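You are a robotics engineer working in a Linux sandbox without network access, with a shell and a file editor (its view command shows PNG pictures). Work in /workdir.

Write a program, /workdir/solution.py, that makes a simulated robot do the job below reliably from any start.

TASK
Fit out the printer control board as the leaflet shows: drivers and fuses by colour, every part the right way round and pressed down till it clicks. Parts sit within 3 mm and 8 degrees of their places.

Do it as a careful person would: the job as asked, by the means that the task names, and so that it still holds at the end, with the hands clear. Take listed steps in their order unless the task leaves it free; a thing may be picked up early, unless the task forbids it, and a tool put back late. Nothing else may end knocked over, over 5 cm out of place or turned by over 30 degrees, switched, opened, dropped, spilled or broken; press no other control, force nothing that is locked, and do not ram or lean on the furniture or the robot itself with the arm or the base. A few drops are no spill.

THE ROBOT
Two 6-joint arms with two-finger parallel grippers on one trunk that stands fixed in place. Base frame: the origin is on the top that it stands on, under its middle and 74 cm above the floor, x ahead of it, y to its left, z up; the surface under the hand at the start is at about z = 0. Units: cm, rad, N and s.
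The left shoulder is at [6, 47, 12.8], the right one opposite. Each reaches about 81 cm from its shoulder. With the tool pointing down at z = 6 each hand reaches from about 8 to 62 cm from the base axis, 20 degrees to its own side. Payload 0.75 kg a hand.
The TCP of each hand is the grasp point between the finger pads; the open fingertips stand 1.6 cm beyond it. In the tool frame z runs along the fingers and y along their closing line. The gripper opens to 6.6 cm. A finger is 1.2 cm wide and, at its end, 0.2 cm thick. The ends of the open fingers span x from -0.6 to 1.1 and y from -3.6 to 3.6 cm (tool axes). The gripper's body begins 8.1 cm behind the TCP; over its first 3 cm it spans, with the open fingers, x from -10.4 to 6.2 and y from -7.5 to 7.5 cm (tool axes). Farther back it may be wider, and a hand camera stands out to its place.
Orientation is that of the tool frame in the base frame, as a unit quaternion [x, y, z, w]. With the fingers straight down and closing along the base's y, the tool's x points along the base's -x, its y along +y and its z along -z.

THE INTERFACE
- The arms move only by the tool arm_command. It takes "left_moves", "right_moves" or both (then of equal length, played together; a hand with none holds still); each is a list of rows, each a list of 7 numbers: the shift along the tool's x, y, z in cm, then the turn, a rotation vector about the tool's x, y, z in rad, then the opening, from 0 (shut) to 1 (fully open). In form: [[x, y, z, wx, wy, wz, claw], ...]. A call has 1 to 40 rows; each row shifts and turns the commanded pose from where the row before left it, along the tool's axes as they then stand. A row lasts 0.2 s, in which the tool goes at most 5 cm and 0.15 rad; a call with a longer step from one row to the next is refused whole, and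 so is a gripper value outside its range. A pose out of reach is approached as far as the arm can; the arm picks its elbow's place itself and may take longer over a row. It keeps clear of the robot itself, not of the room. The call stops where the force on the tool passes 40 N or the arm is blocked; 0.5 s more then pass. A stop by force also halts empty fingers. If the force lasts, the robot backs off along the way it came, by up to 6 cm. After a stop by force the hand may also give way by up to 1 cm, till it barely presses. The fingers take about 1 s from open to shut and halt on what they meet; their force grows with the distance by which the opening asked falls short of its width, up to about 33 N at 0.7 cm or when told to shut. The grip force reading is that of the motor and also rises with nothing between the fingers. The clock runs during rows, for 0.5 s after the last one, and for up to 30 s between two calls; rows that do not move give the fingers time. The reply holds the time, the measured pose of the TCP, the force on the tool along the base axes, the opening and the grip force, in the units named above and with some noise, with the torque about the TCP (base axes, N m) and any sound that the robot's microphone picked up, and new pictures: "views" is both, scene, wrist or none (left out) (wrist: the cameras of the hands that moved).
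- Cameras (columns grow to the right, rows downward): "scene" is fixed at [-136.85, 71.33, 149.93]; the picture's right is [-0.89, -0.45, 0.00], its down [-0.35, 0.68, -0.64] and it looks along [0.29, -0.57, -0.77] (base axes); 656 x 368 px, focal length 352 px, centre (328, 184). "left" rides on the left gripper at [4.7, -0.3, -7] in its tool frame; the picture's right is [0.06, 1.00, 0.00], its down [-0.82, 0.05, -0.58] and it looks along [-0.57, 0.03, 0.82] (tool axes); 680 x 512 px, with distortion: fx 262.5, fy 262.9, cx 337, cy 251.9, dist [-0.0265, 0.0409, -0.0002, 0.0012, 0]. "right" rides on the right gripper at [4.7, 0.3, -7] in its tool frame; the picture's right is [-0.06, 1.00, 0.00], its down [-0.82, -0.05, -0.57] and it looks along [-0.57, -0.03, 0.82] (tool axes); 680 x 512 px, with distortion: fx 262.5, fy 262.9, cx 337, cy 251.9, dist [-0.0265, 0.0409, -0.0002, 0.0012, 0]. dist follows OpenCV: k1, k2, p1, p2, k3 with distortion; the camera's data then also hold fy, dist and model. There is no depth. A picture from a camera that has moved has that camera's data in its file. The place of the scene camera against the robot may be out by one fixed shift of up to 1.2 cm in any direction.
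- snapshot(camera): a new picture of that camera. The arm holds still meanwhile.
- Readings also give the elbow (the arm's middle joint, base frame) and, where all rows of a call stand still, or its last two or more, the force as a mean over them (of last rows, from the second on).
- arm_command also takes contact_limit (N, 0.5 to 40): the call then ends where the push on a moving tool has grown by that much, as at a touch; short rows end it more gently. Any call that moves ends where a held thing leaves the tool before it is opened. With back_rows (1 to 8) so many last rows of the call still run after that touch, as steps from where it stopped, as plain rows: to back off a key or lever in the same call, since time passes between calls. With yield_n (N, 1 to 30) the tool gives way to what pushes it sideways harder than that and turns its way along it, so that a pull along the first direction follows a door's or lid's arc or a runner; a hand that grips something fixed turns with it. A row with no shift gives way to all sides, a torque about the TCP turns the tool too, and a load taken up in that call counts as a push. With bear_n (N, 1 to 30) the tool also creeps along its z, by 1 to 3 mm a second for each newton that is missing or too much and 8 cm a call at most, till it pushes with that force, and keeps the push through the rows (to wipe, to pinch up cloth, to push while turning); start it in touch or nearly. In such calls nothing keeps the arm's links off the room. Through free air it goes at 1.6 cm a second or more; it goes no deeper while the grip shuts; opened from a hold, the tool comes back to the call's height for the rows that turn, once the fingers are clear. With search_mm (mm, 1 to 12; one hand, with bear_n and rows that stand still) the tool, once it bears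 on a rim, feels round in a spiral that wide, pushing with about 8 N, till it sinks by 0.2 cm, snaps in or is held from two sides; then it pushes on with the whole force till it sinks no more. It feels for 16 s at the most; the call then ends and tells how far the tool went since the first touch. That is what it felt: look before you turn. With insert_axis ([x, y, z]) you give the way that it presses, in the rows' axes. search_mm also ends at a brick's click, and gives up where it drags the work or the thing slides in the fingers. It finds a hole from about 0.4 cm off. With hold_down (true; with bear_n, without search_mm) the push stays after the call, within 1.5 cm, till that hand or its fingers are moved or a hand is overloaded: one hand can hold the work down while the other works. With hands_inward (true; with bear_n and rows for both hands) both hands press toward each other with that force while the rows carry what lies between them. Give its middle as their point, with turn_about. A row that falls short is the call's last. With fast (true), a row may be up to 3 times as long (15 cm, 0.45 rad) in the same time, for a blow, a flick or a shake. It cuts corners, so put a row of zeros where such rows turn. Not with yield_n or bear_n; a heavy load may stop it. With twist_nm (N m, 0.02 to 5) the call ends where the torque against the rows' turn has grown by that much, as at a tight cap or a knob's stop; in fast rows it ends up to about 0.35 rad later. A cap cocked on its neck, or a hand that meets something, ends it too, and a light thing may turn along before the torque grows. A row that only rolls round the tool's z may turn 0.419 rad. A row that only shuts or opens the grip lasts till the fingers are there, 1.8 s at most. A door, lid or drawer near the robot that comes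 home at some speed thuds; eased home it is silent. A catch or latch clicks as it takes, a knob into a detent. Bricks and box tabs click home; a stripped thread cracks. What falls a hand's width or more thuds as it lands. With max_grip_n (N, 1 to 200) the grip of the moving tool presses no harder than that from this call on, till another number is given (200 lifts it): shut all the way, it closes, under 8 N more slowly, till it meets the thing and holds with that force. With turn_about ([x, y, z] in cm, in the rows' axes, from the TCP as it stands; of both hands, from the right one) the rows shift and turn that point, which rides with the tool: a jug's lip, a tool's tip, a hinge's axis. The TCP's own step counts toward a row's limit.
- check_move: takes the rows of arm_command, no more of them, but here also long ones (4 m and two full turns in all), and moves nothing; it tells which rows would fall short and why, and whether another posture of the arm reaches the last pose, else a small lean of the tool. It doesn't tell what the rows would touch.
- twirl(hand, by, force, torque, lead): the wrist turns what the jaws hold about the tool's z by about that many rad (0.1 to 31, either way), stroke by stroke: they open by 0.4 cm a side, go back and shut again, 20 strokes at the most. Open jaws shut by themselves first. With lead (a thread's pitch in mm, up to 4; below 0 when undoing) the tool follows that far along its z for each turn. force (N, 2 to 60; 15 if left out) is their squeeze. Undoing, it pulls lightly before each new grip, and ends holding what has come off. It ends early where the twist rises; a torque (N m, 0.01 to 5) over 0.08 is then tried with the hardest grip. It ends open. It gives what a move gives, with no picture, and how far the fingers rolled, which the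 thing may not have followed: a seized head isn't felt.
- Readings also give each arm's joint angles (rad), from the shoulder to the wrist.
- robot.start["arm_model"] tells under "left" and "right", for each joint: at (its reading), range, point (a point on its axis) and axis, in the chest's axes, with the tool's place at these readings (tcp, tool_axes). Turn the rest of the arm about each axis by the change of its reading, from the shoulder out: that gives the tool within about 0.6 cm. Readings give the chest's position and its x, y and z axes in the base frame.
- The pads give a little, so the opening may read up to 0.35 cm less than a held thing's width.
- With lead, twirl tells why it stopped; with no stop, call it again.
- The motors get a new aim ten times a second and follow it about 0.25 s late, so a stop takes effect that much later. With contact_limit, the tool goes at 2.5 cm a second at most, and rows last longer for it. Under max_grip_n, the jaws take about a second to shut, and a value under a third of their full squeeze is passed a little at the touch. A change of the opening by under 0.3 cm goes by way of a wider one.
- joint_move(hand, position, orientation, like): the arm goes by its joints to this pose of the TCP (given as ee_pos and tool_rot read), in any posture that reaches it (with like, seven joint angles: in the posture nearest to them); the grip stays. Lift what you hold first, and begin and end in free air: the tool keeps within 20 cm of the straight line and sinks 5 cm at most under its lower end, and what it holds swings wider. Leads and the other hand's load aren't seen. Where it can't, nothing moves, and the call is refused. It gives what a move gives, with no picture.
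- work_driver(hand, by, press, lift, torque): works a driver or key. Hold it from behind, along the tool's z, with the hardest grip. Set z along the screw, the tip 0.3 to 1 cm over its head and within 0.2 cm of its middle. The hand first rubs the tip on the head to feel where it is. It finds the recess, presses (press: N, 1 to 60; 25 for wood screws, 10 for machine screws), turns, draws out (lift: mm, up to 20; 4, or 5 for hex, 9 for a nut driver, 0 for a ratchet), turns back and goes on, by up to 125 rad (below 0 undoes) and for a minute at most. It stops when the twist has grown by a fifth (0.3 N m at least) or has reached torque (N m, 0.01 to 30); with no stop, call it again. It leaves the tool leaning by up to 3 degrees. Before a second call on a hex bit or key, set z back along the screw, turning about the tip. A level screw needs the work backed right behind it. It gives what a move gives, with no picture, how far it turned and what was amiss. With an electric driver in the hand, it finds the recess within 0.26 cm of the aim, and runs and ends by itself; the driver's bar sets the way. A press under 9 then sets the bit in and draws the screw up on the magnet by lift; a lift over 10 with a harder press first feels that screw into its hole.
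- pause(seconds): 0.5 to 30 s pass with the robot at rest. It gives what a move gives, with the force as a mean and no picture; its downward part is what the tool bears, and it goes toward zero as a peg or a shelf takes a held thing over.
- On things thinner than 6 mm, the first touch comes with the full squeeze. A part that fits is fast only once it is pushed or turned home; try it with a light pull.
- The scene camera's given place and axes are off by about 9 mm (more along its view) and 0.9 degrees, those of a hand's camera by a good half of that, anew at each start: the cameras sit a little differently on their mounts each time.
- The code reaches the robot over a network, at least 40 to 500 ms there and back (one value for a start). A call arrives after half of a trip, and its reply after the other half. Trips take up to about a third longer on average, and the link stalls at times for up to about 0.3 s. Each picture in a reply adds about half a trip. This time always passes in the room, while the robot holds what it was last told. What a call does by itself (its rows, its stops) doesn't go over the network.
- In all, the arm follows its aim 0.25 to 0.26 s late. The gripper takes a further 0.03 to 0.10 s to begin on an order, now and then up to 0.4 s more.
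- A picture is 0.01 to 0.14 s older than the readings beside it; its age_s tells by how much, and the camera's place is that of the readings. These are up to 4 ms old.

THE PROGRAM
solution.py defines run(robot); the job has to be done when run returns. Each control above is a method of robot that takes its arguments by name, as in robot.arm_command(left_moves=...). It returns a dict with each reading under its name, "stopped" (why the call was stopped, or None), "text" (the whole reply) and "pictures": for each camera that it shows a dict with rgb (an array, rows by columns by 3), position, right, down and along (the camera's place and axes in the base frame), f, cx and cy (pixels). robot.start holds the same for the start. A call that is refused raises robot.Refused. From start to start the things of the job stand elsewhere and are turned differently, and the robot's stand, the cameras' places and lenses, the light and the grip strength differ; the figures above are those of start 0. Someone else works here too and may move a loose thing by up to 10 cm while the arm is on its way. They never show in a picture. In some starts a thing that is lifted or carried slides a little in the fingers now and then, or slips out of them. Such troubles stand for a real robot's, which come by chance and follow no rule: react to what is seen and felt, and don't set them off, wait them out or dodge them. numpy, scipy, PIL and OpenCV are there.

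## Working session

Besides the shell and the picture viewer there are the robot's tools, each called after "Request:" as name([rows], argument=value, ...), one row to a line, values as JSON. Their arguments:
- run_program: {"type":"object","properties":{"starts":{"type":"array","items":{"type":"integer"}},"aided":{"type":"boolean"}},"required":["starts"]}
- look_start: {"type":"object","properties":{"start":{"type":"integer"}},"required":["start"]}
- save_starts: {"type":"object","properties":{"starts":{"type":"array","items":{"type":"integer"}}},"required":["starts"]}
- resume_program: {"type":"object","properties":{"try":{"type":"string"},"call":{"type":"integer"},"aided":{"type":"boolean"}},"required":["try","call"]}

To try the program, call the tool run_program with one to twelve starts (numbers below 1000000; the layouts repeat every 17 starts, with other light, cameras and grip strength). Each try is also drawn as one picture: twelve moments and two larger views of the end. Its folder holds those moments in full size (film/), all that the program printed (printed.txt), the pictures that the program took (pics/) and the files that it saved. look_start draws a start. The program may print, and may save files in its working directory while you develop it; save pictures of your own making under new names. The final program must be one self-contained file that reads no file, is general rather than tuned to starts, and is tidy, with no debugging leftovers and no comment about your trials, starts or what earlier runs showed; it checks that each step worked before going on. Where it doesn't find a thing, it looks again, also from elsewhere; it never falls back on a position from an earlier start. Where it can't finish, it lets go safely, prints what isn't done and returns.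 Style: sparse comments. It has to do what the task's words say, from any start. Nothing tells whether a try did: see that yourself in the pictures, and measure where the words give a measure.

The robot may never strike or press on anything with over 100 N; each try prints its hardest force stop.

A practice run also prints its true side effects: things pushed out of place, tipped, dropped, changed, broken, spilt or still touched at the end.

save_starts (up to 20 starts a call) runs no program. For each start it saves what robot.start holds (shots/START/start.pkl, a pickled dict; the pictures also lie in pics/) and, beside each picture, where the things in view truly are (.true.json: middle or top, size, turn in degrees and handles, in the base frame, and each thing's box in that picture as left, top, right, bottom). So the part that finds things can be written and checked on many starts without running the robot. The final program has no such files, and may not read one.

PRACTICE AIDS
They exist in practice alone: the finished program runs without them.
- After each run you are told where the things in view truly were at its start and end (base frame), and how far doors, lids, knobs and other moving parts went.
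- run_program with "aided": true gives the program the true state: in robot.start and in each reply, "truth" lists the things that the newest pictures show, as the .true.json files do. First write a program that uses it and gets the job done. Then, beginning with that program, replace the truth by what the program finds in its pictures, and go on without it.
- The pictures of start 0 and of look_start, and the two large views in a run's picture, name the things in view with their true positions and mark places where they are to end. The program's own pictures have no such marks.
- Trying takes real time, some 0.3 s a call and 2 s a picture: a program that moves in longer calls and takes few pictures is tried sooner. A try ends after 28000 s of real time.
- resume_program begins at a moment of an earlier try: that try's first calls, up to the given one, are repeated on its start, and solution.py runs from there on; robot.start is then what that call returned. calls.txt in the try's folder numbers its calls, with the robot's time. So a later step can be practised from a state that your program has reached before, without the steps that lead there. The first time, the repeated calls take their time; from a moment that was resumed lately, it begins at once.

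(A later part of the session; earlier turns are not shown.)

```bash
cd /workdir; cat src/c_fit.py; cat src/b_models.py
```

```text
from b_models import *

# ---------------------------------------------------------------- matching shapes to pictures

FINE = 4


def smooth(image, sigma):
    return cv2.GaussianBlur(image, (0, 0), sigma, borderType=cv2.BORDER_REPLICATE)


def grow(mask, pixels):
    return cv2.dilate(mask, cv2.getStructuringElement(cv2.MORPH_ELLIPSE, (2 * pixels + 1,) * 2))


class View:
    """A hand camera's picture without its distortion."""

    foreign = depth = None

    def __init__(self, picture):
        self.focal, self.centre = np.array([picture["f"], picture["fy"]]), np.array([picture["cx"], picture["cy"]])
        K = np.array([[picture["f"], 0, picture["cx"]], [0, picture["fy"], picture["cy"]], [0, 0, 1]])
        raw = np.asarray(picture["rgb"], np.float32)
        self.height, self.width = raw.shape[:2]
        u, v = cv2.initUndistortRectifyMap(K, np.array(picture["dist"], float), None, K, raw.shape[1::-1], cv2.CV_32F)
        self.rgb = np.maximum(cv2.remap(raw, u, v, cv2.INTER_CUBIC, borderMode=cv2.BORDER_REPLICATE), 0)
        self.inside = ((u > 1) & (v > 1) & (u < self.width - 2) & (v < self.height - 2)).astype(np.uint8)
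        self.clear = self.inside

    def project(self, points):
        return points[..., :2] / np.maximum(points[..., 2:], 0.5) * self.focal + self.centre

    def rays(self, pixels):
        xy = (np.asarray(pixels, float) - self.centre) / self.focal
        return np.concatenate([xy, np.ones_like(xy[..., :1])], -1)

    def window(self, points, margin):
        if points[:, 2].min() < 2:
            return None
        pixels = self.project(points)
        x0, y0 = np.maximum(pixels.min(0) - margin, 0).astype(int)
        x1, y1 = np.minimum(pixels.max(0) + margin + 1, (self.width, self.height)).astype(int)
        return (x0, y0, x1, y1) if min(x1 - x0, y1 - y0) > margin + 3 else None

    def patch(self, image, x0, y0, x1, y1):
        """A part of a picture or mask, filled with zeros beyond its edges."""
        shift = np.array([[1, 0, -x0], [0, 1, -y0]], float)
        return cv2.warpAffine(image, shift, (int(x1 - x0), int(y1 - y0)), flags=cv2.INTER_NEAREST)

    def blank(self, mask, points, margin=0):
        hull = cv2.convexHull(np.rint(self.project(points)).astype(np.int32))
        cv2.fillConvexPoly(mask, hull, 0)
        if margin:
            cv2.polylines(mask, [hull], True, 0, 2 * margin)


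class Match:
    """A shape drawn at a pose in the camera's frame, in the colours that suit the picture best."""

    def __init__(self, view, shape, T, soften=0.0):
        self.T, self.seen = T, 0.0
        blur = np.hypot(view.blur, soften)
        self.window = view.window(carry(T, shape.corners), int(4 + 3 * blur))
        if self.window is None:
            return
        x0, y0, x1, y1 = self.window
        h, w, count = y1 - y0, x1 - x0, len(shape.colours) + 1
        usable = view.clear[y0:y1, x0:x1].astype(np.float32)
        if not usable.any():
            return
        faces = shape.draw(view, T, self.window, FINE)
        cells = shape.group[faces].reshape(h, FINE, w, FINE) + count * np.arange(h * w).reshape(h, 1, w, 1)
        cover = np.bincount(cells.ravel(), minlength=h * w * count).astype(np.float32).reshape(h, w, count)
        cover = smooth(cover / FINE ** 2, blur)
        outside = cover[..., 0]
        normals = shape.normals @ T[:3, :3].T
        planes = np.vstack([np.zeros(3), normals / (shape.offsets + normals @ T[:3, 3] - 1e-9)[:, None]])
        self.rays = view.rays(np.dstack(np.meshgrid(np.arange(x0, x1), np.arange(y0, y1))))
        depths = carry(T, shape.corners)[:, 2]
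        exact = (planes[faces[FINE // 2::FINE, FINE // 2::FINE]] * self.rays).sum(2).astype(np.float32)
        nearness = grow(exact, 2)
        nearness = np.where(nearness > 0, nearness, cv2.dilate(nearness, np.ones((9, 9), np.uint8)))
        self.nearness = np.clip(nearness, 1 / depths.max(), 1 / depths.min())
        if view.depth is not None:
            usable *= view.depth[y0:y1, x0:x1] * np.where(exact > 0, exact, self.nearness) > 0.99
        self.area = ((1 - outside) * usable).sum()
        if self.area < 12:
            return
        self.seen = self.area / (1 - outside).sum()
        image = view.rgb[y0:y1, x0:x1]
        if soften:
            image = smooth(image, soften)
        trust = np.clip(20 * outside - 19, 0, 1) * (usable + 0.01)
        if view.foreign is not None:
            trust = trust * (view.foreign[y0:y1, x0:x1] ** 4 + 1e-4)
        known = np.dstack([image * trust[..., None], trust])
        known = smooth(known, 1.2 * blur + 0.4) + 0.003 * smooth(known, 3 * blur + 2)
        behind = known[..., :3] / (known[..., 3:] + 1e-9)
        self.pixels = near = np.nonzero((outside < 0.995) & (usable > 0))
        A, wanted = cover[near][:, 1:], image[near] - outside[near][:, None] * behind[near]
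        shares = A @ shape.alike
        mean = (shares ** 3).T @ image[near] / ((shares ** 3).sum(0)[:, None] + 1e-9)
        tie = 0.1 + 2 * shares.max(0)[:, None] ** 3
        weight = np.ones(len(A), np.float32)
        for _ in range(2):
            weighted = A.T * weight
            self.paints = np.linalg.solve(weighted @ A + tie * np.eye(count - 1), weighted @ wanted + tie * mean)
            self.paints = np.clip(self.paints, 0, 280).astype(np.float32)
            self.residual = wanted - A @ self.paints
            squares = (self.residual ** 2).sum(1)
            self.noise = np.median(squares) + 30
            weight = 1 / (1 + squares / (6 * self.noise))
        self.view, self.shape, self.cover = view, shape, cover
        self.behind, self.weight, self.usable, self.blur = behind, weight, usable, blur

    def equations(self):
        """Normal equations for a nudge of the pose."""
        near, view, T = self.pixels, self.view, self.T
        layers = np.dstack([self.cover[..., 1:] @ self.paints, self.cover[..., 0]])
        kernel = np.array([[1, -8, 0, 8, -1]], np.float32) / 12
        slopes = [cv2.filter2D(layers, -1, k, borderType=cv2.BORDER_REPLICATE)[near] for k in (kernel, kernel.T)]
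        gx, gy = (s[:, :3] + s[:, 3:] * self.behind[near] for s in slopes)
        rays, nearness = self.rays[near], self.nearness[near][:, None]
        gx, gy = gx * view.focal[0] * nearness, gy * view.focal[1] * nearness
        gz = -gx * rays[:, :1] - gy * rays[:, 1:2]
        ax, ay, az = (rays / nearness - T[:3, 3]).T[..., None]
        J = np.stack([gx, gy, gz, ay * gz - az * gy, az * gx - ax * gz, ax * gy - ay * gx]).reshape(6, -1)
        weighted = J * np.repeat(self.weight, 3) / (self.noise * 12 * self.blur)
        return weighted @ J.T, -weighted @ self.residual.ravel()


def slide(view, shape, T, reach):
    """Seeks a shape's colours near its drawn place: the shift in pixels, its covariance and the fit from 0 to 1."""
    window = view.window(carry(T, shape.corners), 4)
    if window is None:
        return None
    wide = np.array(window) + (-reach, -reach, reach, reach)
    rgb, clear = view.patch(view.rgb, *wide), view.patch(view.clear, *wide).astype(np.float32)
    groups = shape.group[shape.draw(view, T, window, 1)]
    score, seen = np.zeros((2, 2 * reach + 1, 2 * reach + 1), np.float32)
    whole = 0
    for colour in set(shape.colours) - {"mirror", "hole", "gold"}:
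        mask = np.array([False] + [c == colour for c in shape.colours], np.uint8)[groups]
        if mask.sum() > 0.1 * np.count_nonzero(groups):
            around = grow(mask, 4) * (groups == 0)
            template = mask - around * min(mask.sum() / (around.sum() + 1), 1.0)
            score += cv2.matchTemplate((likeness(rgb, colour) - 0.4) * clear, template.astype(np.float32), cv2.TM_CCORR)
            whole += mask.sum()
            seen += cv2.matchTemplate(clear, mask.astype(np.float32), cv2.TM_CCORR)
    best = np.unravel_index(score.argmax(), score.shape)
    if score[best] < 8 or seen[best] < 0.4 * whole:
        return None
    weight = np.maximum(score / score[best] - 0.85, 0).ravel()
    shifts = np.indices(score.shape)[::-1].reshape(2, -1) - reach
    spread = np.cov(shifts, aweights=weight, bias=True) + 0.5 * np.eye(2)
    return shifts @ weight / weight.sum(), spread, score[best] / (seen[best] + 10)


def pull_in(view, shapes, T, prior, reach):
    """Moves a frame so that its shapes lie where their colours are; also tells how many of them agree."""
    points, pixels, scales = [], [], []
    for shape in shapes:
        found = slide(view, shape, T, reach)
        if found and found[2] > 0.2:
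            points.append(shape.middle)
            pixels.append(view.project(carry(T, shape.middle)) + found[0])
            scales.append(np.linalg.cholesky(inv(found[1])).T)
    if len(points) < 2:
        return T, 0
    root = np.linalg.cholesky(prior).T

    def misses(step):
        return np.einsum("nij,nj->ni", scales, view.project(carry(nudge(T, step), np.array(points))) - pixels)

    step, weight = np.zeros(6), np.full((len(points), 1), 0.2)
    for width in (6, 4, 3, 2, 1.5, 1, 1):
        step = least_squares(lambda s: np.r_[(misses(s) * weight).ravel() * 2, root @ s], step, method="lm").x
        weight = (1 + (misses(step) ** 2).sum(1, keepdims=True) / width ** 2) ** -0.75
    return nudge(T, step), int((norm(misses(step), axis=1) < 2).sum())


def refine(pairs, T, prior, guess=None, rounds=10, soften=0.0, slack=1e-3):
    """The pose near T that suits pairs of a picture and a shape best, what they tell about it, and their matches.

    In each pair, the shape may be out of its place by about `slack`."""
    guess = T if guess is None else guess
    shifts = np.zeros((len(pairs), 3))
    prior = block_diag(prior, np.eye(shifts.size) / slack ** 2)
    last, stride = np.zeros(len(prior)), 1.3
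    for _ in range(rounds):
        H, g, matches = prior.copy(), prior @ np.r_[gap(guess, T), -shifts.ravel()], []
        for k, (view, shape) in enumerate(pairs):
            match = Match(view, shape, inv(view.camera) @ frame(shifts[k]) @ T, soften)
            if match.seen > 0.2:
                A = np.zeros((6, len(prior)))
                A[:3, :3] = A[3:, 3:6] = A[:3, 6 + 3 * k:9 + 3 * k] = view.camera[:3, :3].T
                normal, slope = match.equations()
                H, g, matches = H + A.T @ normal @ A, g + A.T @ slope, matches + [match]
        step = np.linalg.solve(H, g)
        size = step @ H @ step
        along = step @ H @ last / np.sqrt(size * (last @ H @ last) + 1e-12)
        stride = min(1.6 * stride, 4) if along > 0.7 else 1.3 if along > -0.3 else 0.8
        T, shifts, last = nudge(T, stride * step[:6]), shifts + stride * step[6:].reshape(-1, 3), step
        if size < 0.7:
            break
    return T, (H - prior)[:6, :6], matches
from a_geom import *

# ---------------------------------------------------------------- colours, with the mat scaled to MAT

MAT = np.array([140, 160, 150], np.float32)
# hue and its range in degrees, least and most saturation, least and most brightness
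COLOURS = {
    "pink": (342, 7, 0.2, 0.55, 70, 280), "red": (2, 5, 0.33, 1, 45, 270), "orange": (25, 5, 0.55, 1, 70, 280),
    "brown": (26, 6, 0.2, 0.8, 35, 170), "yellow": (51, 5, 0.45, 1, 55, 280), "green": (132, 5, 0.35, 0.8, 55, 230),
    "teal": (180, 5, 0.42, 0.85, 45, 220), "blue": (218, 7, 0.38, 1, 35, 230), "purple": (262, 9, 0.3, 0.75, 45, 220),
    "gold": (42, 10, 0.3, 0.9, 40, 260), "white": (0, 180, 0, 0.08, 75, 290), "metal": (0, 180, 0, 0.14, 45, 290),
    "black": (0, 180, 0, 0.2, 0, 75), "grey": (215, 30, 0.04, 0.22, 20, 135), "hole": (0, 180, 0, 1, 0, 70),
    "copper": (40, 25, 0, 0.8, 10, 150), "tin": (45, 60, 0, 0.1, 70, 290), "steel": (0, 180, 0, 0.15, 20, 330),
    "mat": (152, 10, 0.1, 0.16, 100, 210), "tray": (211, 12, 0.08, 0.16, 65, 150), "lacquer": (148, 8, 0.1, 0.7, 40, 130),
    "mirror": (0, 180, 0, 1, 0, 290),
}


def nearest_shade(rgb, limits):
    """For rows of pixels, the nearest colours within the limits of a named colour."""
    hue, spread, pale, deep, dark, light = np.array(limits, np.float32).T
    h, s, v = cv2.split(cv2.cvtColor(np.maximum(rgb, 0.01, dtype=np.float32), cv2.COLOR_RGB2HSV))
    off = (h - hue + 180) % 360 - 180
    kept = np.clip(off, -spread, spread)
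    saturation = np.clip(s * np.cos((off - kept) * DEG), pale, deep)
    value = np.clip(v * (2 - s) / (2 - saturation), dark, light)
    return cv2.cvtColor(cv2.merge([(hue + kept) % 360, saturation, value]), cv2.COLOR_HSV2RGB)


def likeness(rgb, colour):
    miss = ((rgb - nearest_shade(rgb, COLOURS[colour])) ** 2).sum(2)
    high, low = rgb.max(2), rgb.min(2)
    if COLOURS[colour][2] < 0.1:
        return np.exp(-miss / 72)
    return np.exp(-miss / (2 * (2.5 + 0.06 * (high - low)) ** 2)) * np.clip((high - low - 10) / 12, 0, 1)


# ---------------------------------------------------------------- the board (x right, y back, z from the table)

PCB = 1.5
DRIVER_X = {"purple": -7.5, "red": -4.2, "yellow": -0.9, "pink": 2.4}
FUSE_X = {"brown": 0.6, "red": 3.1, "blue": 5.6}


def board_socket(x, y, w, d, height, paint, wall=0.18):
    return socket(x, y, w, d, PCB, PCB + height, paint, wall)


SOCKETS = {
    **{f"{colour} driver": Shape([board_socket(x + dx, 3.4, 0.478, 2.255, 0.6, paint, 0.13)
                                  for dx, paint in ((-0.635, "white"), (0.635, colour))])
       for colour, x in DRIVER_X.items()},
    **{f"{colour} fuse": Shape([board_socket(x, -3.8, 0.61, 1.945, 0.66, colour, 0.165)])
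       for colour, x in FUSE_X.items()},
    "radio": Shape([board_socket(7.2, 3.6, 1.41, 0.86, 0.6, "yellow")]),
    "wide plug": Shape([board_socket(-7.2, -4, 3.29, 1.18, 0.81, "green")]),
    "narrow plug": Shape([board_socket(-2.8, -4, 1.77, 1.17, 0.81, "green")]),
    "relay": Shape([board_socket(8.4, -3.6, 1.3, 1.8, 0.72, "orange", 0.19)]),
    "stick": Shape([board_socket(-7.6, -0.2, 1.66, 0.87, 1.02, "metal", 0.16)]),
    "card": Shape([board_socket(7.0, 0, 2.88, 0.62, 1.2, "metal", 0.16)]),
}
CHIPS = [Shape([block(-1, -0.3, 1.6, 1.6, PCB, PCB + 0.09, "black")])] + [
    Shape([block(x + dx, -0.85, 0.63, 0.69, PCB, PCB + 0.19, "black") for dx in (0, 1)]) for x in (-4.88, 2.93)]
CAPACITORS = Shape([block(x + 1.72, 4.5, 0.6, 0.6, PCB, PCB + 0.7, "mirror") for x in DRIVER_X.values()])
FITTINGS = [*SOCKETS.values(), *CHIPS, CAPACITORS]
PLATE = Shape([block(0, 0, 22, 14, 0, 0.7, "mirror"), block(0, 0, 20, 12.4, 0.7, PCB, "lacquer")])

# ---------------------------------------------------------------- the parts, upright on z = 0 with the board's axes


def driver(colour):
    pins = [block(x, y, 0.07, 0.07, 0, 0.59, "gold") for x in (-0.635, 0.635) for y in np.linspace(-0.89, 0.89, 8)]
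    heads = [block(x, 0, 0.256, 2.03, 0.59, 0.855, paint + " head") for x, paint in ((-0.635, "white"), (0.635, colour))]
    card = block(0, 0, 1.54, 2.03, 0.855, 0.985, colour) + top_mark(-0.585, 0, 0.37, 2.03, 0.985, "white")
    return pins + heads + [card, block(0, 0, 0.57, 0.57, 0.985, 1.06, "black"),
                           block(0, -0.79, 0.22, 0.22, 0.985, 1.06, "metal")]


def heat_sink():
    fins = [block(0.3 * k, 0, 0.108, 1.36, 0.59, 1.6, "blue" if abs(k) == 3 else "blue fin") for k in range(-3, 4)]
    lips = [block(x, 0, 0.17, 1.36, 0, 0.3, "blue") for x in (-0.87, 0.87)]
    return fins + lips + [block(0, 0, 1.91, 1.36, 0.3, 0.59, "blue base")]


def radio():
    card = block(0, 0, 2.58, 1.57, 0.82, 0.97, "black") + top_mark(0.95, 0, 0.5, 1.3, 0.97, "copper")
    can = block(-0.37, 0, 1.69, 1.28, 0.97, 1.46, "mirror can") + top_mark(-0.37, 0, 1.69, 1.28, 1.46, "tin")
    return [block(0, 0, 1, 0.5, 0, 0.82, "mirror"), card, can]


def fuse(colour):
    body = rounded(0, 0, 0.48, 1.88, 0.63, 1.86, colour, 0.03)
    for y, w, d in ((0, 0.32, 0.7), (-0.7, 0.16, 0.16), (0.7, 0.16, 0.16)):
        body += top_mark(0, y, w, d, 1.86, "metal label")
    return [body] + [block(0, y, 0.08, 0.47, 0, 0.63, "metal") for y in (-0.463, 0.463)]


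def plug(poles):
    body = rounded(0, 0, 0.757 * poles, 1.29, 0.8, 2.27, "green", 0.03)
    for x in 0.765 * (np.arange(poles) - (poles - 1) / 2):
        body += top_mark(x, 0.143, 0.43, 0.49, 2.27, "hole") + front_mark(x, 1.52, 0.39, 0.39, -0.655, "metal")
    return [body, block(0, 0, 0.757 * poles - 0.24, 0.74, 0, 0.8, "green foot")]


def relay():
    blades = [block(x, y, 0.08, 0.36, 0, 0.72, "metal") for x in (-0.36, 0.36) for y in (-0.453, 0.453)]
    return blades + [rounded(0, 0, 1.54, 1.99, 0.72, 2.89, "orange", 0.04)]


def stick():
    body = rounded(0, 0, 1.66, 0.81, 1.27, 4.47, "teal", 0.08) + front_mark(0, 3.55, 0.83, 0.83, -0.405, "white")
    return [body, block(0, 0, 1.2, 0.45, 0, 1.27, "metal")]


def card():
    head = block(0, 0, 2.36, 0.2, 1.2, 3.19, "black") + front_mark(0, 2.29, 2.06, 1.53, -0.1, "white")
    return [head, block(0, 0, 2.36, 0.2, 0, 1.2, "black foot")]


class Kind:
    """A sort of part; `depth` is how far it goes in, and a reversible one may go in either way round."""

    def __init__(self, name, solids, colour, depth, reversible=False):
        self.name, self.shape, self.colour, self.depth = name, Shape(solids), colour, depth
        self.telling = [colour] + {"radio": ["tin"], "card": ["white"]}.get(name, ["white"] * ("driver" in name))
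        self.tint = 5 if colour == "brown" else 3 * (name.split()[-1] in ("driver", "plug", "radio"))
        self.good_fit = {"black": 0.6, "green": 2.0}.get(colour, 1.0)
        self.marked_in_front, self.ribbed = name.split()[-1] in ("plug", "stick", "card"), name == "heat sink"
        self.turns = [frame(R=rot(turn * Z)) for turn in (0, np.pi)[:1 + reversible]]
        lo, hi = max(self.shape.boxes, key=lambda box: norm(box[1] - box[0]))
        self.lookalikes = [frame((np.eye(3) - R) @ (lo + hi) / 2, R) for R in Rotation.create_group("O").as_matrix()
                           if abs(abs(R @ (hi - lo)) - (hi - lo)).max() < 0.5]

    def turn_between(self, A, B):
        return np.arccos(np.clip(max(((A @ turn)[:3, :3] * B[:3, :3]).sum() for turn in self.turns) / 2 - 0.5, -1, 1))


KINDS = {kind.name: kind for kind in [
    *(Kind(f"{colour} driver", driver(colour), colour, 0.6) for colour in DRIVER_X),
    Kind("heat sink", heat_sink(), "blue", 0.3, True),
    Kind("radio", radio(), "black", 0.6),
    *(Kind(f"{colour} fuse", fuse(colour), colour, 0.65, True) for colour in FUSE_X),
    Kind("wide plug", plug(4), "green", 0.8),
    Kind("narrow plug", plug(2), "green", 0.8),
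    Kind("relay", relay(), "orange", 0.72, True),
    Kind("stick", stick(), "teal", 1.1),
    Kind("card", card(), "black", 1.2),
]}
RIVALS = {"brown fuse": "relay", "red fuse": "red driver", "blue fuse": "heat sink", "narrow plug": "wide plug", "radio": "card"}


def holder(width, slots):
    return Shape([block(0, 0, width, 15.6, 0, 0.6, "tray")] + [socket(*slot, 0.6, 0.6 + h, "grey", 0.2) for *slot, h in slots])


HOLDERS = [
    holder(10.4, [(x + dx, y, 0.68, 2.4, 0.6) for x in (-2.4, 2.4) for dx in (-0.635, 0.635) for y in (-0.4, 5)]
           + [(2.8, -5.6, 1.8, 1, 1.1), (-2.6, -5.6, 2.95, 0.75, 1.2)]),
    holder(11.2, [(x, -5.8, 0.68, 2.05, 0.65) for x in (-3.7, 0, 3.7)]
           + [(-2.6, -0.2, 3.35, 1.25, 0.8), (3.4, -0.2, 1.85, 1.25, 0.8), (-2.8, 5.2, 1.45, 0.95, 0.6),
              (3, 5.2, 1.35, 1.85, 0.72)]),
]
SLOTS = {"driver": [frame((x, y, 0.6)) for x in (-2.4, 2.4) for y in (-0.4, 5)], "stick": [frame((2.8, -5.6, 0.6))],
         "card": [frame((-2.6, -5.6, 0.6))]}
```

```bash
cd /workdir; cat src/g_scene.py
```

```text
from f_space import *

# ---------------------------------------------------------------- recognising a part

SPAN = 1.3
SUPPORTS = np.array([0, 0.65, PCB, PCB + 0.7])
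YAWS = np.arange(0, 360, 20) * DEG
UPS = sorted((np.array(up) / norm(up) for up in itertools.product((0, 1, -1), repeat=3) if any(up)), key=np.count_nonzero)


def surprise(difference, tint=0):
    """How unlikely a difference of colours is; `tint` gives more weight to what is not one of brightness."""
    squares = (1 + tint) * (difference ** 2).sum(-1) - tint * difference.sum(-1) ** 2 / 3
    return np.log1p(np.minimum(squares, 3000) / 120)


class Crop(View):
    """The piece of a picture round a point, with the colour and the depth of what is known to lie there."""

    def __init__(self, view, point, radius, resolution, space):
        spot = carry(inv(view.camera), point)
        pixels = view.focal[0] / max(spot[2], 1)
        scale, half = min(1, resolution / pixels), int(min(radius * pixels * norm(view.rays(view.project(spot))), 250))
        corner = view.project(spot).astype(int) - half
        rgb, clear = (view.patch(image, *corner, *corner + 2 * half) for image in (view.rgb, view.clear))
        self.width = self.height = max(int(2 * half * scale), 1)
        scale, size = self.width / (2 * half), (self.width, self.height)
        self.rgb, self.clear = (cv2.resize(image, size, interpolation=cv2.INTER_AREA) for image in (rgb, clear))
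        self.focal, self.centre = view.focal * scale, (view.centre - corner + 0.5) * scale - 0.5
        self.camera, self.blur, self.pixels = view.camera, max(view.blur * scale, 0.55), pixels * scale
        rays = self.rays((np.indices((56, 56))[::-1].reshape(2, -1).T + 0.5) * self.width / 56 - 0.5)
        self.known, depth = (each.reshape(56, 56) for each in space.cast(self.camera[:3, 3], rays @ self.camera[:3, :3].T))
        self.depth = cv2.resize(np.where(self.known == "mat", np.inf, depth), size, interpolation=cv2.INTER_NEAREST_EXACT)


class Patch(Crop):
    """A crop that tells how much better a part's colours explain each pixel than the known things do."""

    def __init__(self, view, kind, point, resolution, space):
        super().__init__(view, point, norm(kind.shape.size) / 2 + SPAN, resolution, space)
        size, self.tint, self.ribbed = self.clear.shape, kind.tint, kind.ribbed
        self.strange = surprise(self.rgb + 255)
        for colour in np.unique(self.known):
            mask = (self.known == colour).astype(np.uint8)
            inner, outer = (cv2.resize(each, size) > 0 for each in (mask, grow(mask, 2)))
            miss = self.miss("steel" if colour == "mirror" else colour) + 0.8
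            if colour in ("mat", "tray", "lacquer") and self.clear[inner].any():
                ground = nearest_shade(np.median(self.rgb[inner & (self.clear > 0)], 0)[None, None], COLOURS[colour])[0, 0]
                light = np.clip(self.rgb @ ground / (ground @ ground), 0.62, 1.15)
                miss = surprise(self.rgb - light[..., None] * ground, self.tint)
            self.strange[outer] = np.minimum(self.strange, miss)[outer]
        self.gains = {colour: self.clear * (self.strange - 0.3 - self.miss(colour)) for colour in set(kind.shape.colours)}
        self.gains["mirror"] = 0 * self.strange
        own = kind.telling if kind.colour == "black" else [kind.colour]
        likely = np.maximum(np.max([self.gains[colour] for colour in own], 0) - 0.5, 0)
        self.agreeing = {colour: self.miss(colour) < np.clip(self.strange - 0.6, 0.7, 1.6) for colour in kind.telling}
        self.likely = cv2.morphologyEx(likely, cv2.MORPH_OPEN, np.ones((2 * int(0.5 + self.blur) + 1,) * 2))
        self.foreign, self.halo = 1 - np.minimum(likely / 1.5, 1), 0.5 if kind.colour == "black" else 0.9

    def miss(self, colour):
        return surprise(self.rgb - nearest_shade(self.rgb, COLOURS[colour]), self.tint)

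    def scores(self, shape, T, places):
        """How well a shape's colours fit, turned as in T, with its middle at each of some places."""
        T = inv(self.camera) @ T
        middle, pixels = self.project(carry(T, shape.middle)), self.project(carry(T, shape.corners))
        window = np.r_[pixels.min(0), pixels.max(0) + 2].astype(int)
        groups, total = shape.group[shape.draw(self, T, window, 2)], 0 * self.strange
        for colour, gain in self.gains.items():
            mask = np.array([0] + [c == colour != "mirror" for c in shape.colours], np.float32)[groups]
            if mask.sum() > 12:
                mask = cv2.resize(mask, None, fx=0.5, fy=0.5, interpolation=cv2.INTER_AREA)
                total = total + cv2.filter2D(gain, -1, mask, anchor=np.rint(middle - window[:2]).astype(int).tolist(),
                                             borderType=cv2.BORDER_CONSTANT)
        return map_coordinates(total, self.project(carry(inv(self.camera), places)).T[::-1], order=1) * self.worth(T)

    def worth(self, T):
        """The area that a pixel stands for."""
        return T[2, 3] ** 3 / norm(T[:3, 3]) / self.focal.prod()


def merit(match):
    """For a drawn part: how much better it explains its pixels than the known things do, its area, how much of its
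    telling colours shows, how much of them should, and how rough the match is."""
    (x0, y0, x1, y1), view, colours = match.window, match.view, np.array(match.shape.colours)
    near, cover = (match.pixels[0] + y0, match.pixels[1] + x0), match.cover[match.pixels][:, 1:]
    allowed = nearest_shade(match.paints[None], [COLOURS[colour] for colour in colours])[0]
    miss = surprise(match.residual + cover @ (match.paints - allowed), view.tint)
    # Metal mirrors any colour, so it only has to stand out from what lies behind it.
    backdrops = [match.behind[match.pixels], *match.paints[(colours != "metal") & (cover.max(0) > 0.9)]]
    contrast = np.min([surprise(view.rgb[near] - backdrop) for backdrop in backdrops], 0)
    glint = np.maximum(view.strange[near], contrast) + 0.7 * np.minimum(contrast, 1.5) - 1.9
    metal = np.clip(4 * cover @ (colours == "metal") - 0.5, 0, 1)
    plain = np.minimum(cover @ np.where(colours == "mirror", 0.45, 3), 1) * (1 - metal)
    beyond = np.ones_like(view.clear)
    beyond[y0:y1, x0:x1] = match.cover[..., 0] > 0.9
    beside = beyond & (cv2.distanceTransform(beyond, cv2.DIST_L2, 3) < view.halo * view.pixels)
    score = plain @ (view.strange[near] - miss) + metal @ glint - (view.likely * beside).sum()
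    if view.ribbed:
        # Ribs fit a smooth face too, so edges that do not show count against them.
        faint = np.exp(-((match.paints[:, None] - match.paints) ** 2).sum(2) / 600) - np.eye(len(colours))
        score -= 2 * (cover @ faint * cover).sum()
    agreeing = np.concatenate([mask[near][cover @ (colours == colour) > 0.85] for colour, mask in view.agreeing.items()])
    return np.array([score, cover.sum(), agreeing.sum(), agreeing.size, plain @ miss]) * view.worth(match.T)


def judge(patches, kind, T, matches=None):
    matches = matches or [Match(patch, kind.shape, inv(patch.camera) @ T) for patch in patches]
    score, area, agreeing, telling, rough = sum((merit(match) for match in matches if match.seen > 0.2), np.zeros(5))
    return SimpleNamespace(kind=kind, pose=T, middle=carry(T, kind.shape.middle), score=score / len(patches),
                           fit=score / (area + 0.5), agreement=agreeing / (telling + 0.1), rough=rough / (area + 0.1))


def resting(shape, T):
    """The pose flat on the nearest support that T stands for, or None if T is clearly tilted."""
    up = max(UPS[:6], key=lambda up: T[2, :3] @ up)
    if T[2, :3] @ up < np.cos(8 * DEG):
        return None
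    R = rot(np.cross(T[:3, :3] @ up, Z)) @ T[:3, :3]
    T = frame(carry(T, shape.middle) - R @ shape.middle, R)
    drops = np.array([0, 0.6, 0.78, PCB]) - carry(T, shape.corners)[:, 2].min()
    return raised(T, min(drops, key=abs) * (abs(drops).min() < 0.25))


def lying(up, yaw):
    """The turn that brings a direction of a part to the top."""
    return rot(yaw * Z) @ rot(np.arccos(up[2]) * X) @ rot(np.arctan2(*up[:2]) * Z)


def guesses(patches, kind, point, turns):
    """For each turn the best pose on a coarse grid round a point, the likeliest first."""
    shape, steps, options = kind.shape, np.arange(-SPAN, SPAN, 0.12), []
    grid = np.array(list(itertools.product(point[0] + steps, point[1] + steps, SUPPORTS)))
    for R in turns:
        places = grid - ((shape.vertices - shape.middle) @ R[2]).min() * Z
        scores = sum(patch.scores(shape, frame(point - R @ shape.middle, R), places) for patch in patches)
        options.append((scores.max() * (1 if abs(R[2]).max() > 0.99 else 0.93),
                        frame(places[scores.argmax()] - R @ shape.middle, R)))
    return [T for _, T in sorted(options, key=lambda option: -option[0])]


def distinct(kind, poses, count):
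    kept = []
    for T in poses:
        if len(kept) < count and all(kind.turn_between(T, other) > 0.6 for other in kept):
            kept.append(T)
    return kept


def adjust(patches, kind, T, doubt, guess=None, **options):
    T, _, matches = refine([(patch, kind.shape) for patch in patches], T, inv(doubt), guess, **options)
    return judge(patches, kind, T, matches)


def recognise(views, kind, point, space, close, slots, hints=()):
    """The pose near a point in which a part explains some pictures best."""
    def fitted(T, shifts=(0.4, 0.4, 0.25), turns=0.3, rounds=7):
        doubt = doubt_about(carry(T, kind.shape.middle), T, np.eye(3), shifts, turns)
        return adjust(patches, kind, T, doubt, rounds=rounds, slack=0.08 if close else 0.15)

    def expected(found):
        return any(kind.turn_between(found.pose, T) < 0.25 and norm((found.pose - T)[:3, 3]) < 0.6 for T in slots)

    def worth(found):
        lowest = carry(found.pose, kind.shape.vertices)[:, 2].min()
        odd = 0.04 * (resting(kind.shape, found.pose) is None) + 0.5 * max(-0.25 - lowest, lowest - 3, 0)
        return found.score - odd * abs(found.score) + 0.7 * expected(found)

    def ranked(found):
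        return sorted(found, key=worth, reverse=True)

    patches = [Patch(view, kind, point, 11, space) for view in views]
    turns = [lying(up, yaw) for up in UPS[:26 if close else 18 if kind.name == "radio" else 6] for yaw in YAWS
             if len(kind.turns) == 1 or (*up[:2], yaw < 3) > (0, 0, False)]
    starts = distinct(kind, guesses(patches, kind, point, turns), 8 if close else 3)
    found = ranked([*map(fitted, starts), *(fitted(T, turns=0.05) for T in (*slots, *hints))])
    if not close:
        return found[0]
    others = ranked(judge(patches, kind, found[0].pose @ turn) for turn in kind.lookalikes)
    found = ranked([*found, *map(fitted, distinct(kind, [each.pose for each in others], 7))])
    patches = [Patch(view, kind, found[0].middle, 40, space) for view in views]
    found = ranked(fitted(T, rounds=10) for T in distinct(kind, [each.pose for each in found], 3))
    found = ranked([*found, *(fitted(found[0].pose @ frame(R=rot(turn * Z))) for turn in (0, np.pi))])
    flat = resting(kind.shape, found[0].pose)
    best = found[0] if flat is None else fitted(flat, (0.4, 0.4, 0.06), (0.008, 0.008, 0.2))
    rivals = [worth(each) for each in found if kind.turn_between(each.pose, best.pose) > 0.4]
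    best.lead = worth(found[0]) - max(rivals, default=0)
    best.belief = min(best.fit / kind.good_fit, 1.5) + best.agreement + 0.5 * min(best.lead, 1) + 0.8 * expected(best)
    return best


# ---------------------------------------------------------------- the table from above

CELL = 0.25
GRID = np.dstack(np.meshgrid(np.arange(-6, 64, CELL), np.arange(-58, 42, CELL)))


def cell_of(points):
    return (points[..., :2] - GRID[0, 0]) / CELL


def tinted(rgb, red, blue, dark, light):
    tint = np.log((rgb[..., ::2] + 1) / (rgb[..., 1:2] + 1))
    return (abs(tint - (red, blue)) < 0.065).all(2) & (dark < rgb[..., 1]) & (rgb[..., 1] < light)


class Chart:
    """Pictures laid over each other at some height, the nearer ones counting more."""

    def __init__(self, views, height):
        self.layers = []
        for view in views:
            points = carry(inv(view.camera), np.dstack([GRID, np.zeros(GRID.shape[:2]) + height]))
            pixels = view.project(points).astype(np.float32)
            weight = cv2.remap(view.clear, pixels, None, cv2.INTER_NEAREST) * (points[..., 2] > 1)
            self.layers.append((cv2.remap(smooth(view.rgb, 0.7), pixels, None, cv2.INTER_LINEAR),
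                                (weight * (view.camera[2, 3] / norm(points, axis=2)) ** 4).astype(np.float32)))
        self.weight = sum(weight for _, weight in self.layers)

    def share(self, test, *values):
        return sum(test(rgb, *values) * weight for rgb, weight in self.layers) / (self.weight + 0.01)

    def holders(self):
        """The poses of the grey trays that show in full, by their number."""
        grey = (smooth(self.share(tinted, -0.04, 0.08, 30, 140), 1) > 0.45).astype(np.uint8)
        found, light = {}, self.share(lambda rgb: np.minimum(rgb[..., 1], 110))
        for contour in cv2.findContours(grey, cv2.RETR_EXTERNAL, cv2.CHAIN_APPROX_NONE)[0]:
            middle, size, angle = cv2.minAreaRect(contour)
            if abs(min(size) * CELL - 10.8) < 1.5 and abs(max(size) * CELL - 15.6) < 1.5:
                def misses(x):
                    local = (GRID[0, 0] + contour[:, 0] * CELL - x[:2]) @ rot(x[2] * Z)[:2, :2]
                    return (abs(local) - x[3:] / 2).max(1)

                yaw = ((angle + 90 * (size[0] > size[1])) % 180 - 180) * DEG
                x = least_squares(misses, [*GRID[0, 0] + np.multiply(middle, CELL), yaw, 10.8, 15.6], loss="cauchy", f_scale=0.15).x
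                poses = [(number, on_table(*x[:2], x[2] + turn)) for number in (0, 1) for turn in (0, np.pi)]
                found.update([min(poses, key=lambda pose: light[footprint(HOLDERS[pose[0]].placed(pose[1])[1:], 0)].mean())])
        return found

    def covered(self, weight):
        return (self.share(tinted, -0.133, -0.064, 70, 215) < 0.35) & (self.weight > weight)

    def leaflets(self):
        """Boxes for the white sheets that lean back behind the work."""
        white, boxes = self.share(tinted, 0, 0, 90, 400), []
        count, labels = cv2.connectedComponents((self.covered(0.02) & (GRID > (41, -48)).all(2)).astype(np.uint8))
        for mask in (labels == label for label in range(1, count)):
            if white[mask].sum() * CELL ** 2 > 10 and mask.any(1).sum() > 4:
                front = GRID[mask.any(1), mask[mask.any(1)].argmax(1)]
                slope, offset = siegelslopes(front[:, 0], front[:, 1])
                foot = on_table(offset, 0, -np.arctan(slope))
                behind, along = ((GRID[mask] - (offset, 0)) @ foot[:2, :2]).T
                ends = along[behind < 2]
                boxes.append((foot @ frame(R=rot(27 * DEG * Y)), (0, ends.min() - 0.5, 0), (14, ends.max() + 0.5, 31), "mirror"))
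        return boxes

    def clutter(self, known):
        """Boxes for whatever else lies on the mat."""
        other = self.covered(0.05) & ~footprint(known, 1)
        other = cv2.morphologyEx(other.astype(np.uint8), cv2.MORPH_OPEN, np.ones((3, 3), np.uint8))
        rectangles = map(cv2.minAreaRect, cv2.findContours(other, cv2.RETR_EXTERNAL, cv2.CHAIN_APPROX_SIMPLE)[0])
        return [(on_table(*GRID[0, 0] + np.multiply(middle, CELL), angle * DEG), (-w * CELL / 2, -d * CELL / 2, 0),
                 (w * CELL / 2, d * CELL / 2, 2.6), "mat") for middle, (w, d), angle in rectangles if w * d * CELL ** 2 < 200]

    def spots(self, colour, known, allowed):
        """The middles of small patches of a colour that no known thing accounts for, the clearest first."""
        if colour == "black":
            share = self.share(tinted, 0, -0.03, 75, 400) + self.share(lambda rgb: rgb.max(2) < 55)
        else:
            share = self.share(likeness, colour)
        twins = ("mirror", "white", "grey", "black") if colour == "black" else (colour,)
        share = share * ~footprint([box for box in known if box[3] in twins and box[2][2] > 1], 0.25)
        strength = smooth(share, 0.5 / CELL) - 1.4 * smooth(share, 1.5 / CELL)
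        peaks = (strength == grow(strength, 4)) & (strength > 0.025) & allowed
        return [np.r_[spot, 1.3] for spot in GRID[peaks][np.argsort(-strength[peaks])]]


def footprint(boxes, margin):
    mask = np.zeros(GRID.shape[:2], np.uint8)
    for T, lo, hi, _ in boxes:
        corners = cell_of(carry(T, lo + CORNERS * np.subtract(hi, lo)))
        cv2.fillConvexPoly(mask, cv2.convexHull(np.rint(corners).astype(np.int32)), 1)
    return grow(mask, int(margin / CELL)) > 0


def best_views(views, point, count):
    """The nearest pictures that show what lies round a point."""
    def shows(view):
        points = carry(inv(view.camera), point + 1.8 * (CORNERS - 0.5))
        return points[:, 2].min() > 3 and map_coordinates(view.clear, view.project(points).T[::-1], order=0).all()

    return sorted(filter(shows, views), key=lambda view: norm(view.camera[:3, 3] - point))[:count]
```

```bash
cd /workdir; grep -h -E " card" runs/037_*/printed.txt runs/038_*/printed.txt | grep -E "pre |held |TROUBLE|pressed|done" | cut -c1-190
```

```text
519 TROUBLE card it has moved
512 TROUBLE card it has moved
455 TROUBLE card it has moved
541 TROUBLE card it has moved
432 TROUBLE card it has moved
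455 TROUBLE card it did not go in
484 TROUBLE card it did not go in
509 TROUBLE card it has moved
443 TROUBLE card it has moved
465 TROUBLE card it did not go in
485 TROUBLE card the grip was wrong
529 TROUBLE card the grip was wrong
568 TROUBLE card it did not go in
584 TROUBLE card the grip was wrong
593 TROUBLE card the grip was wrong
603 TROUBLE card the grip was wrong
```

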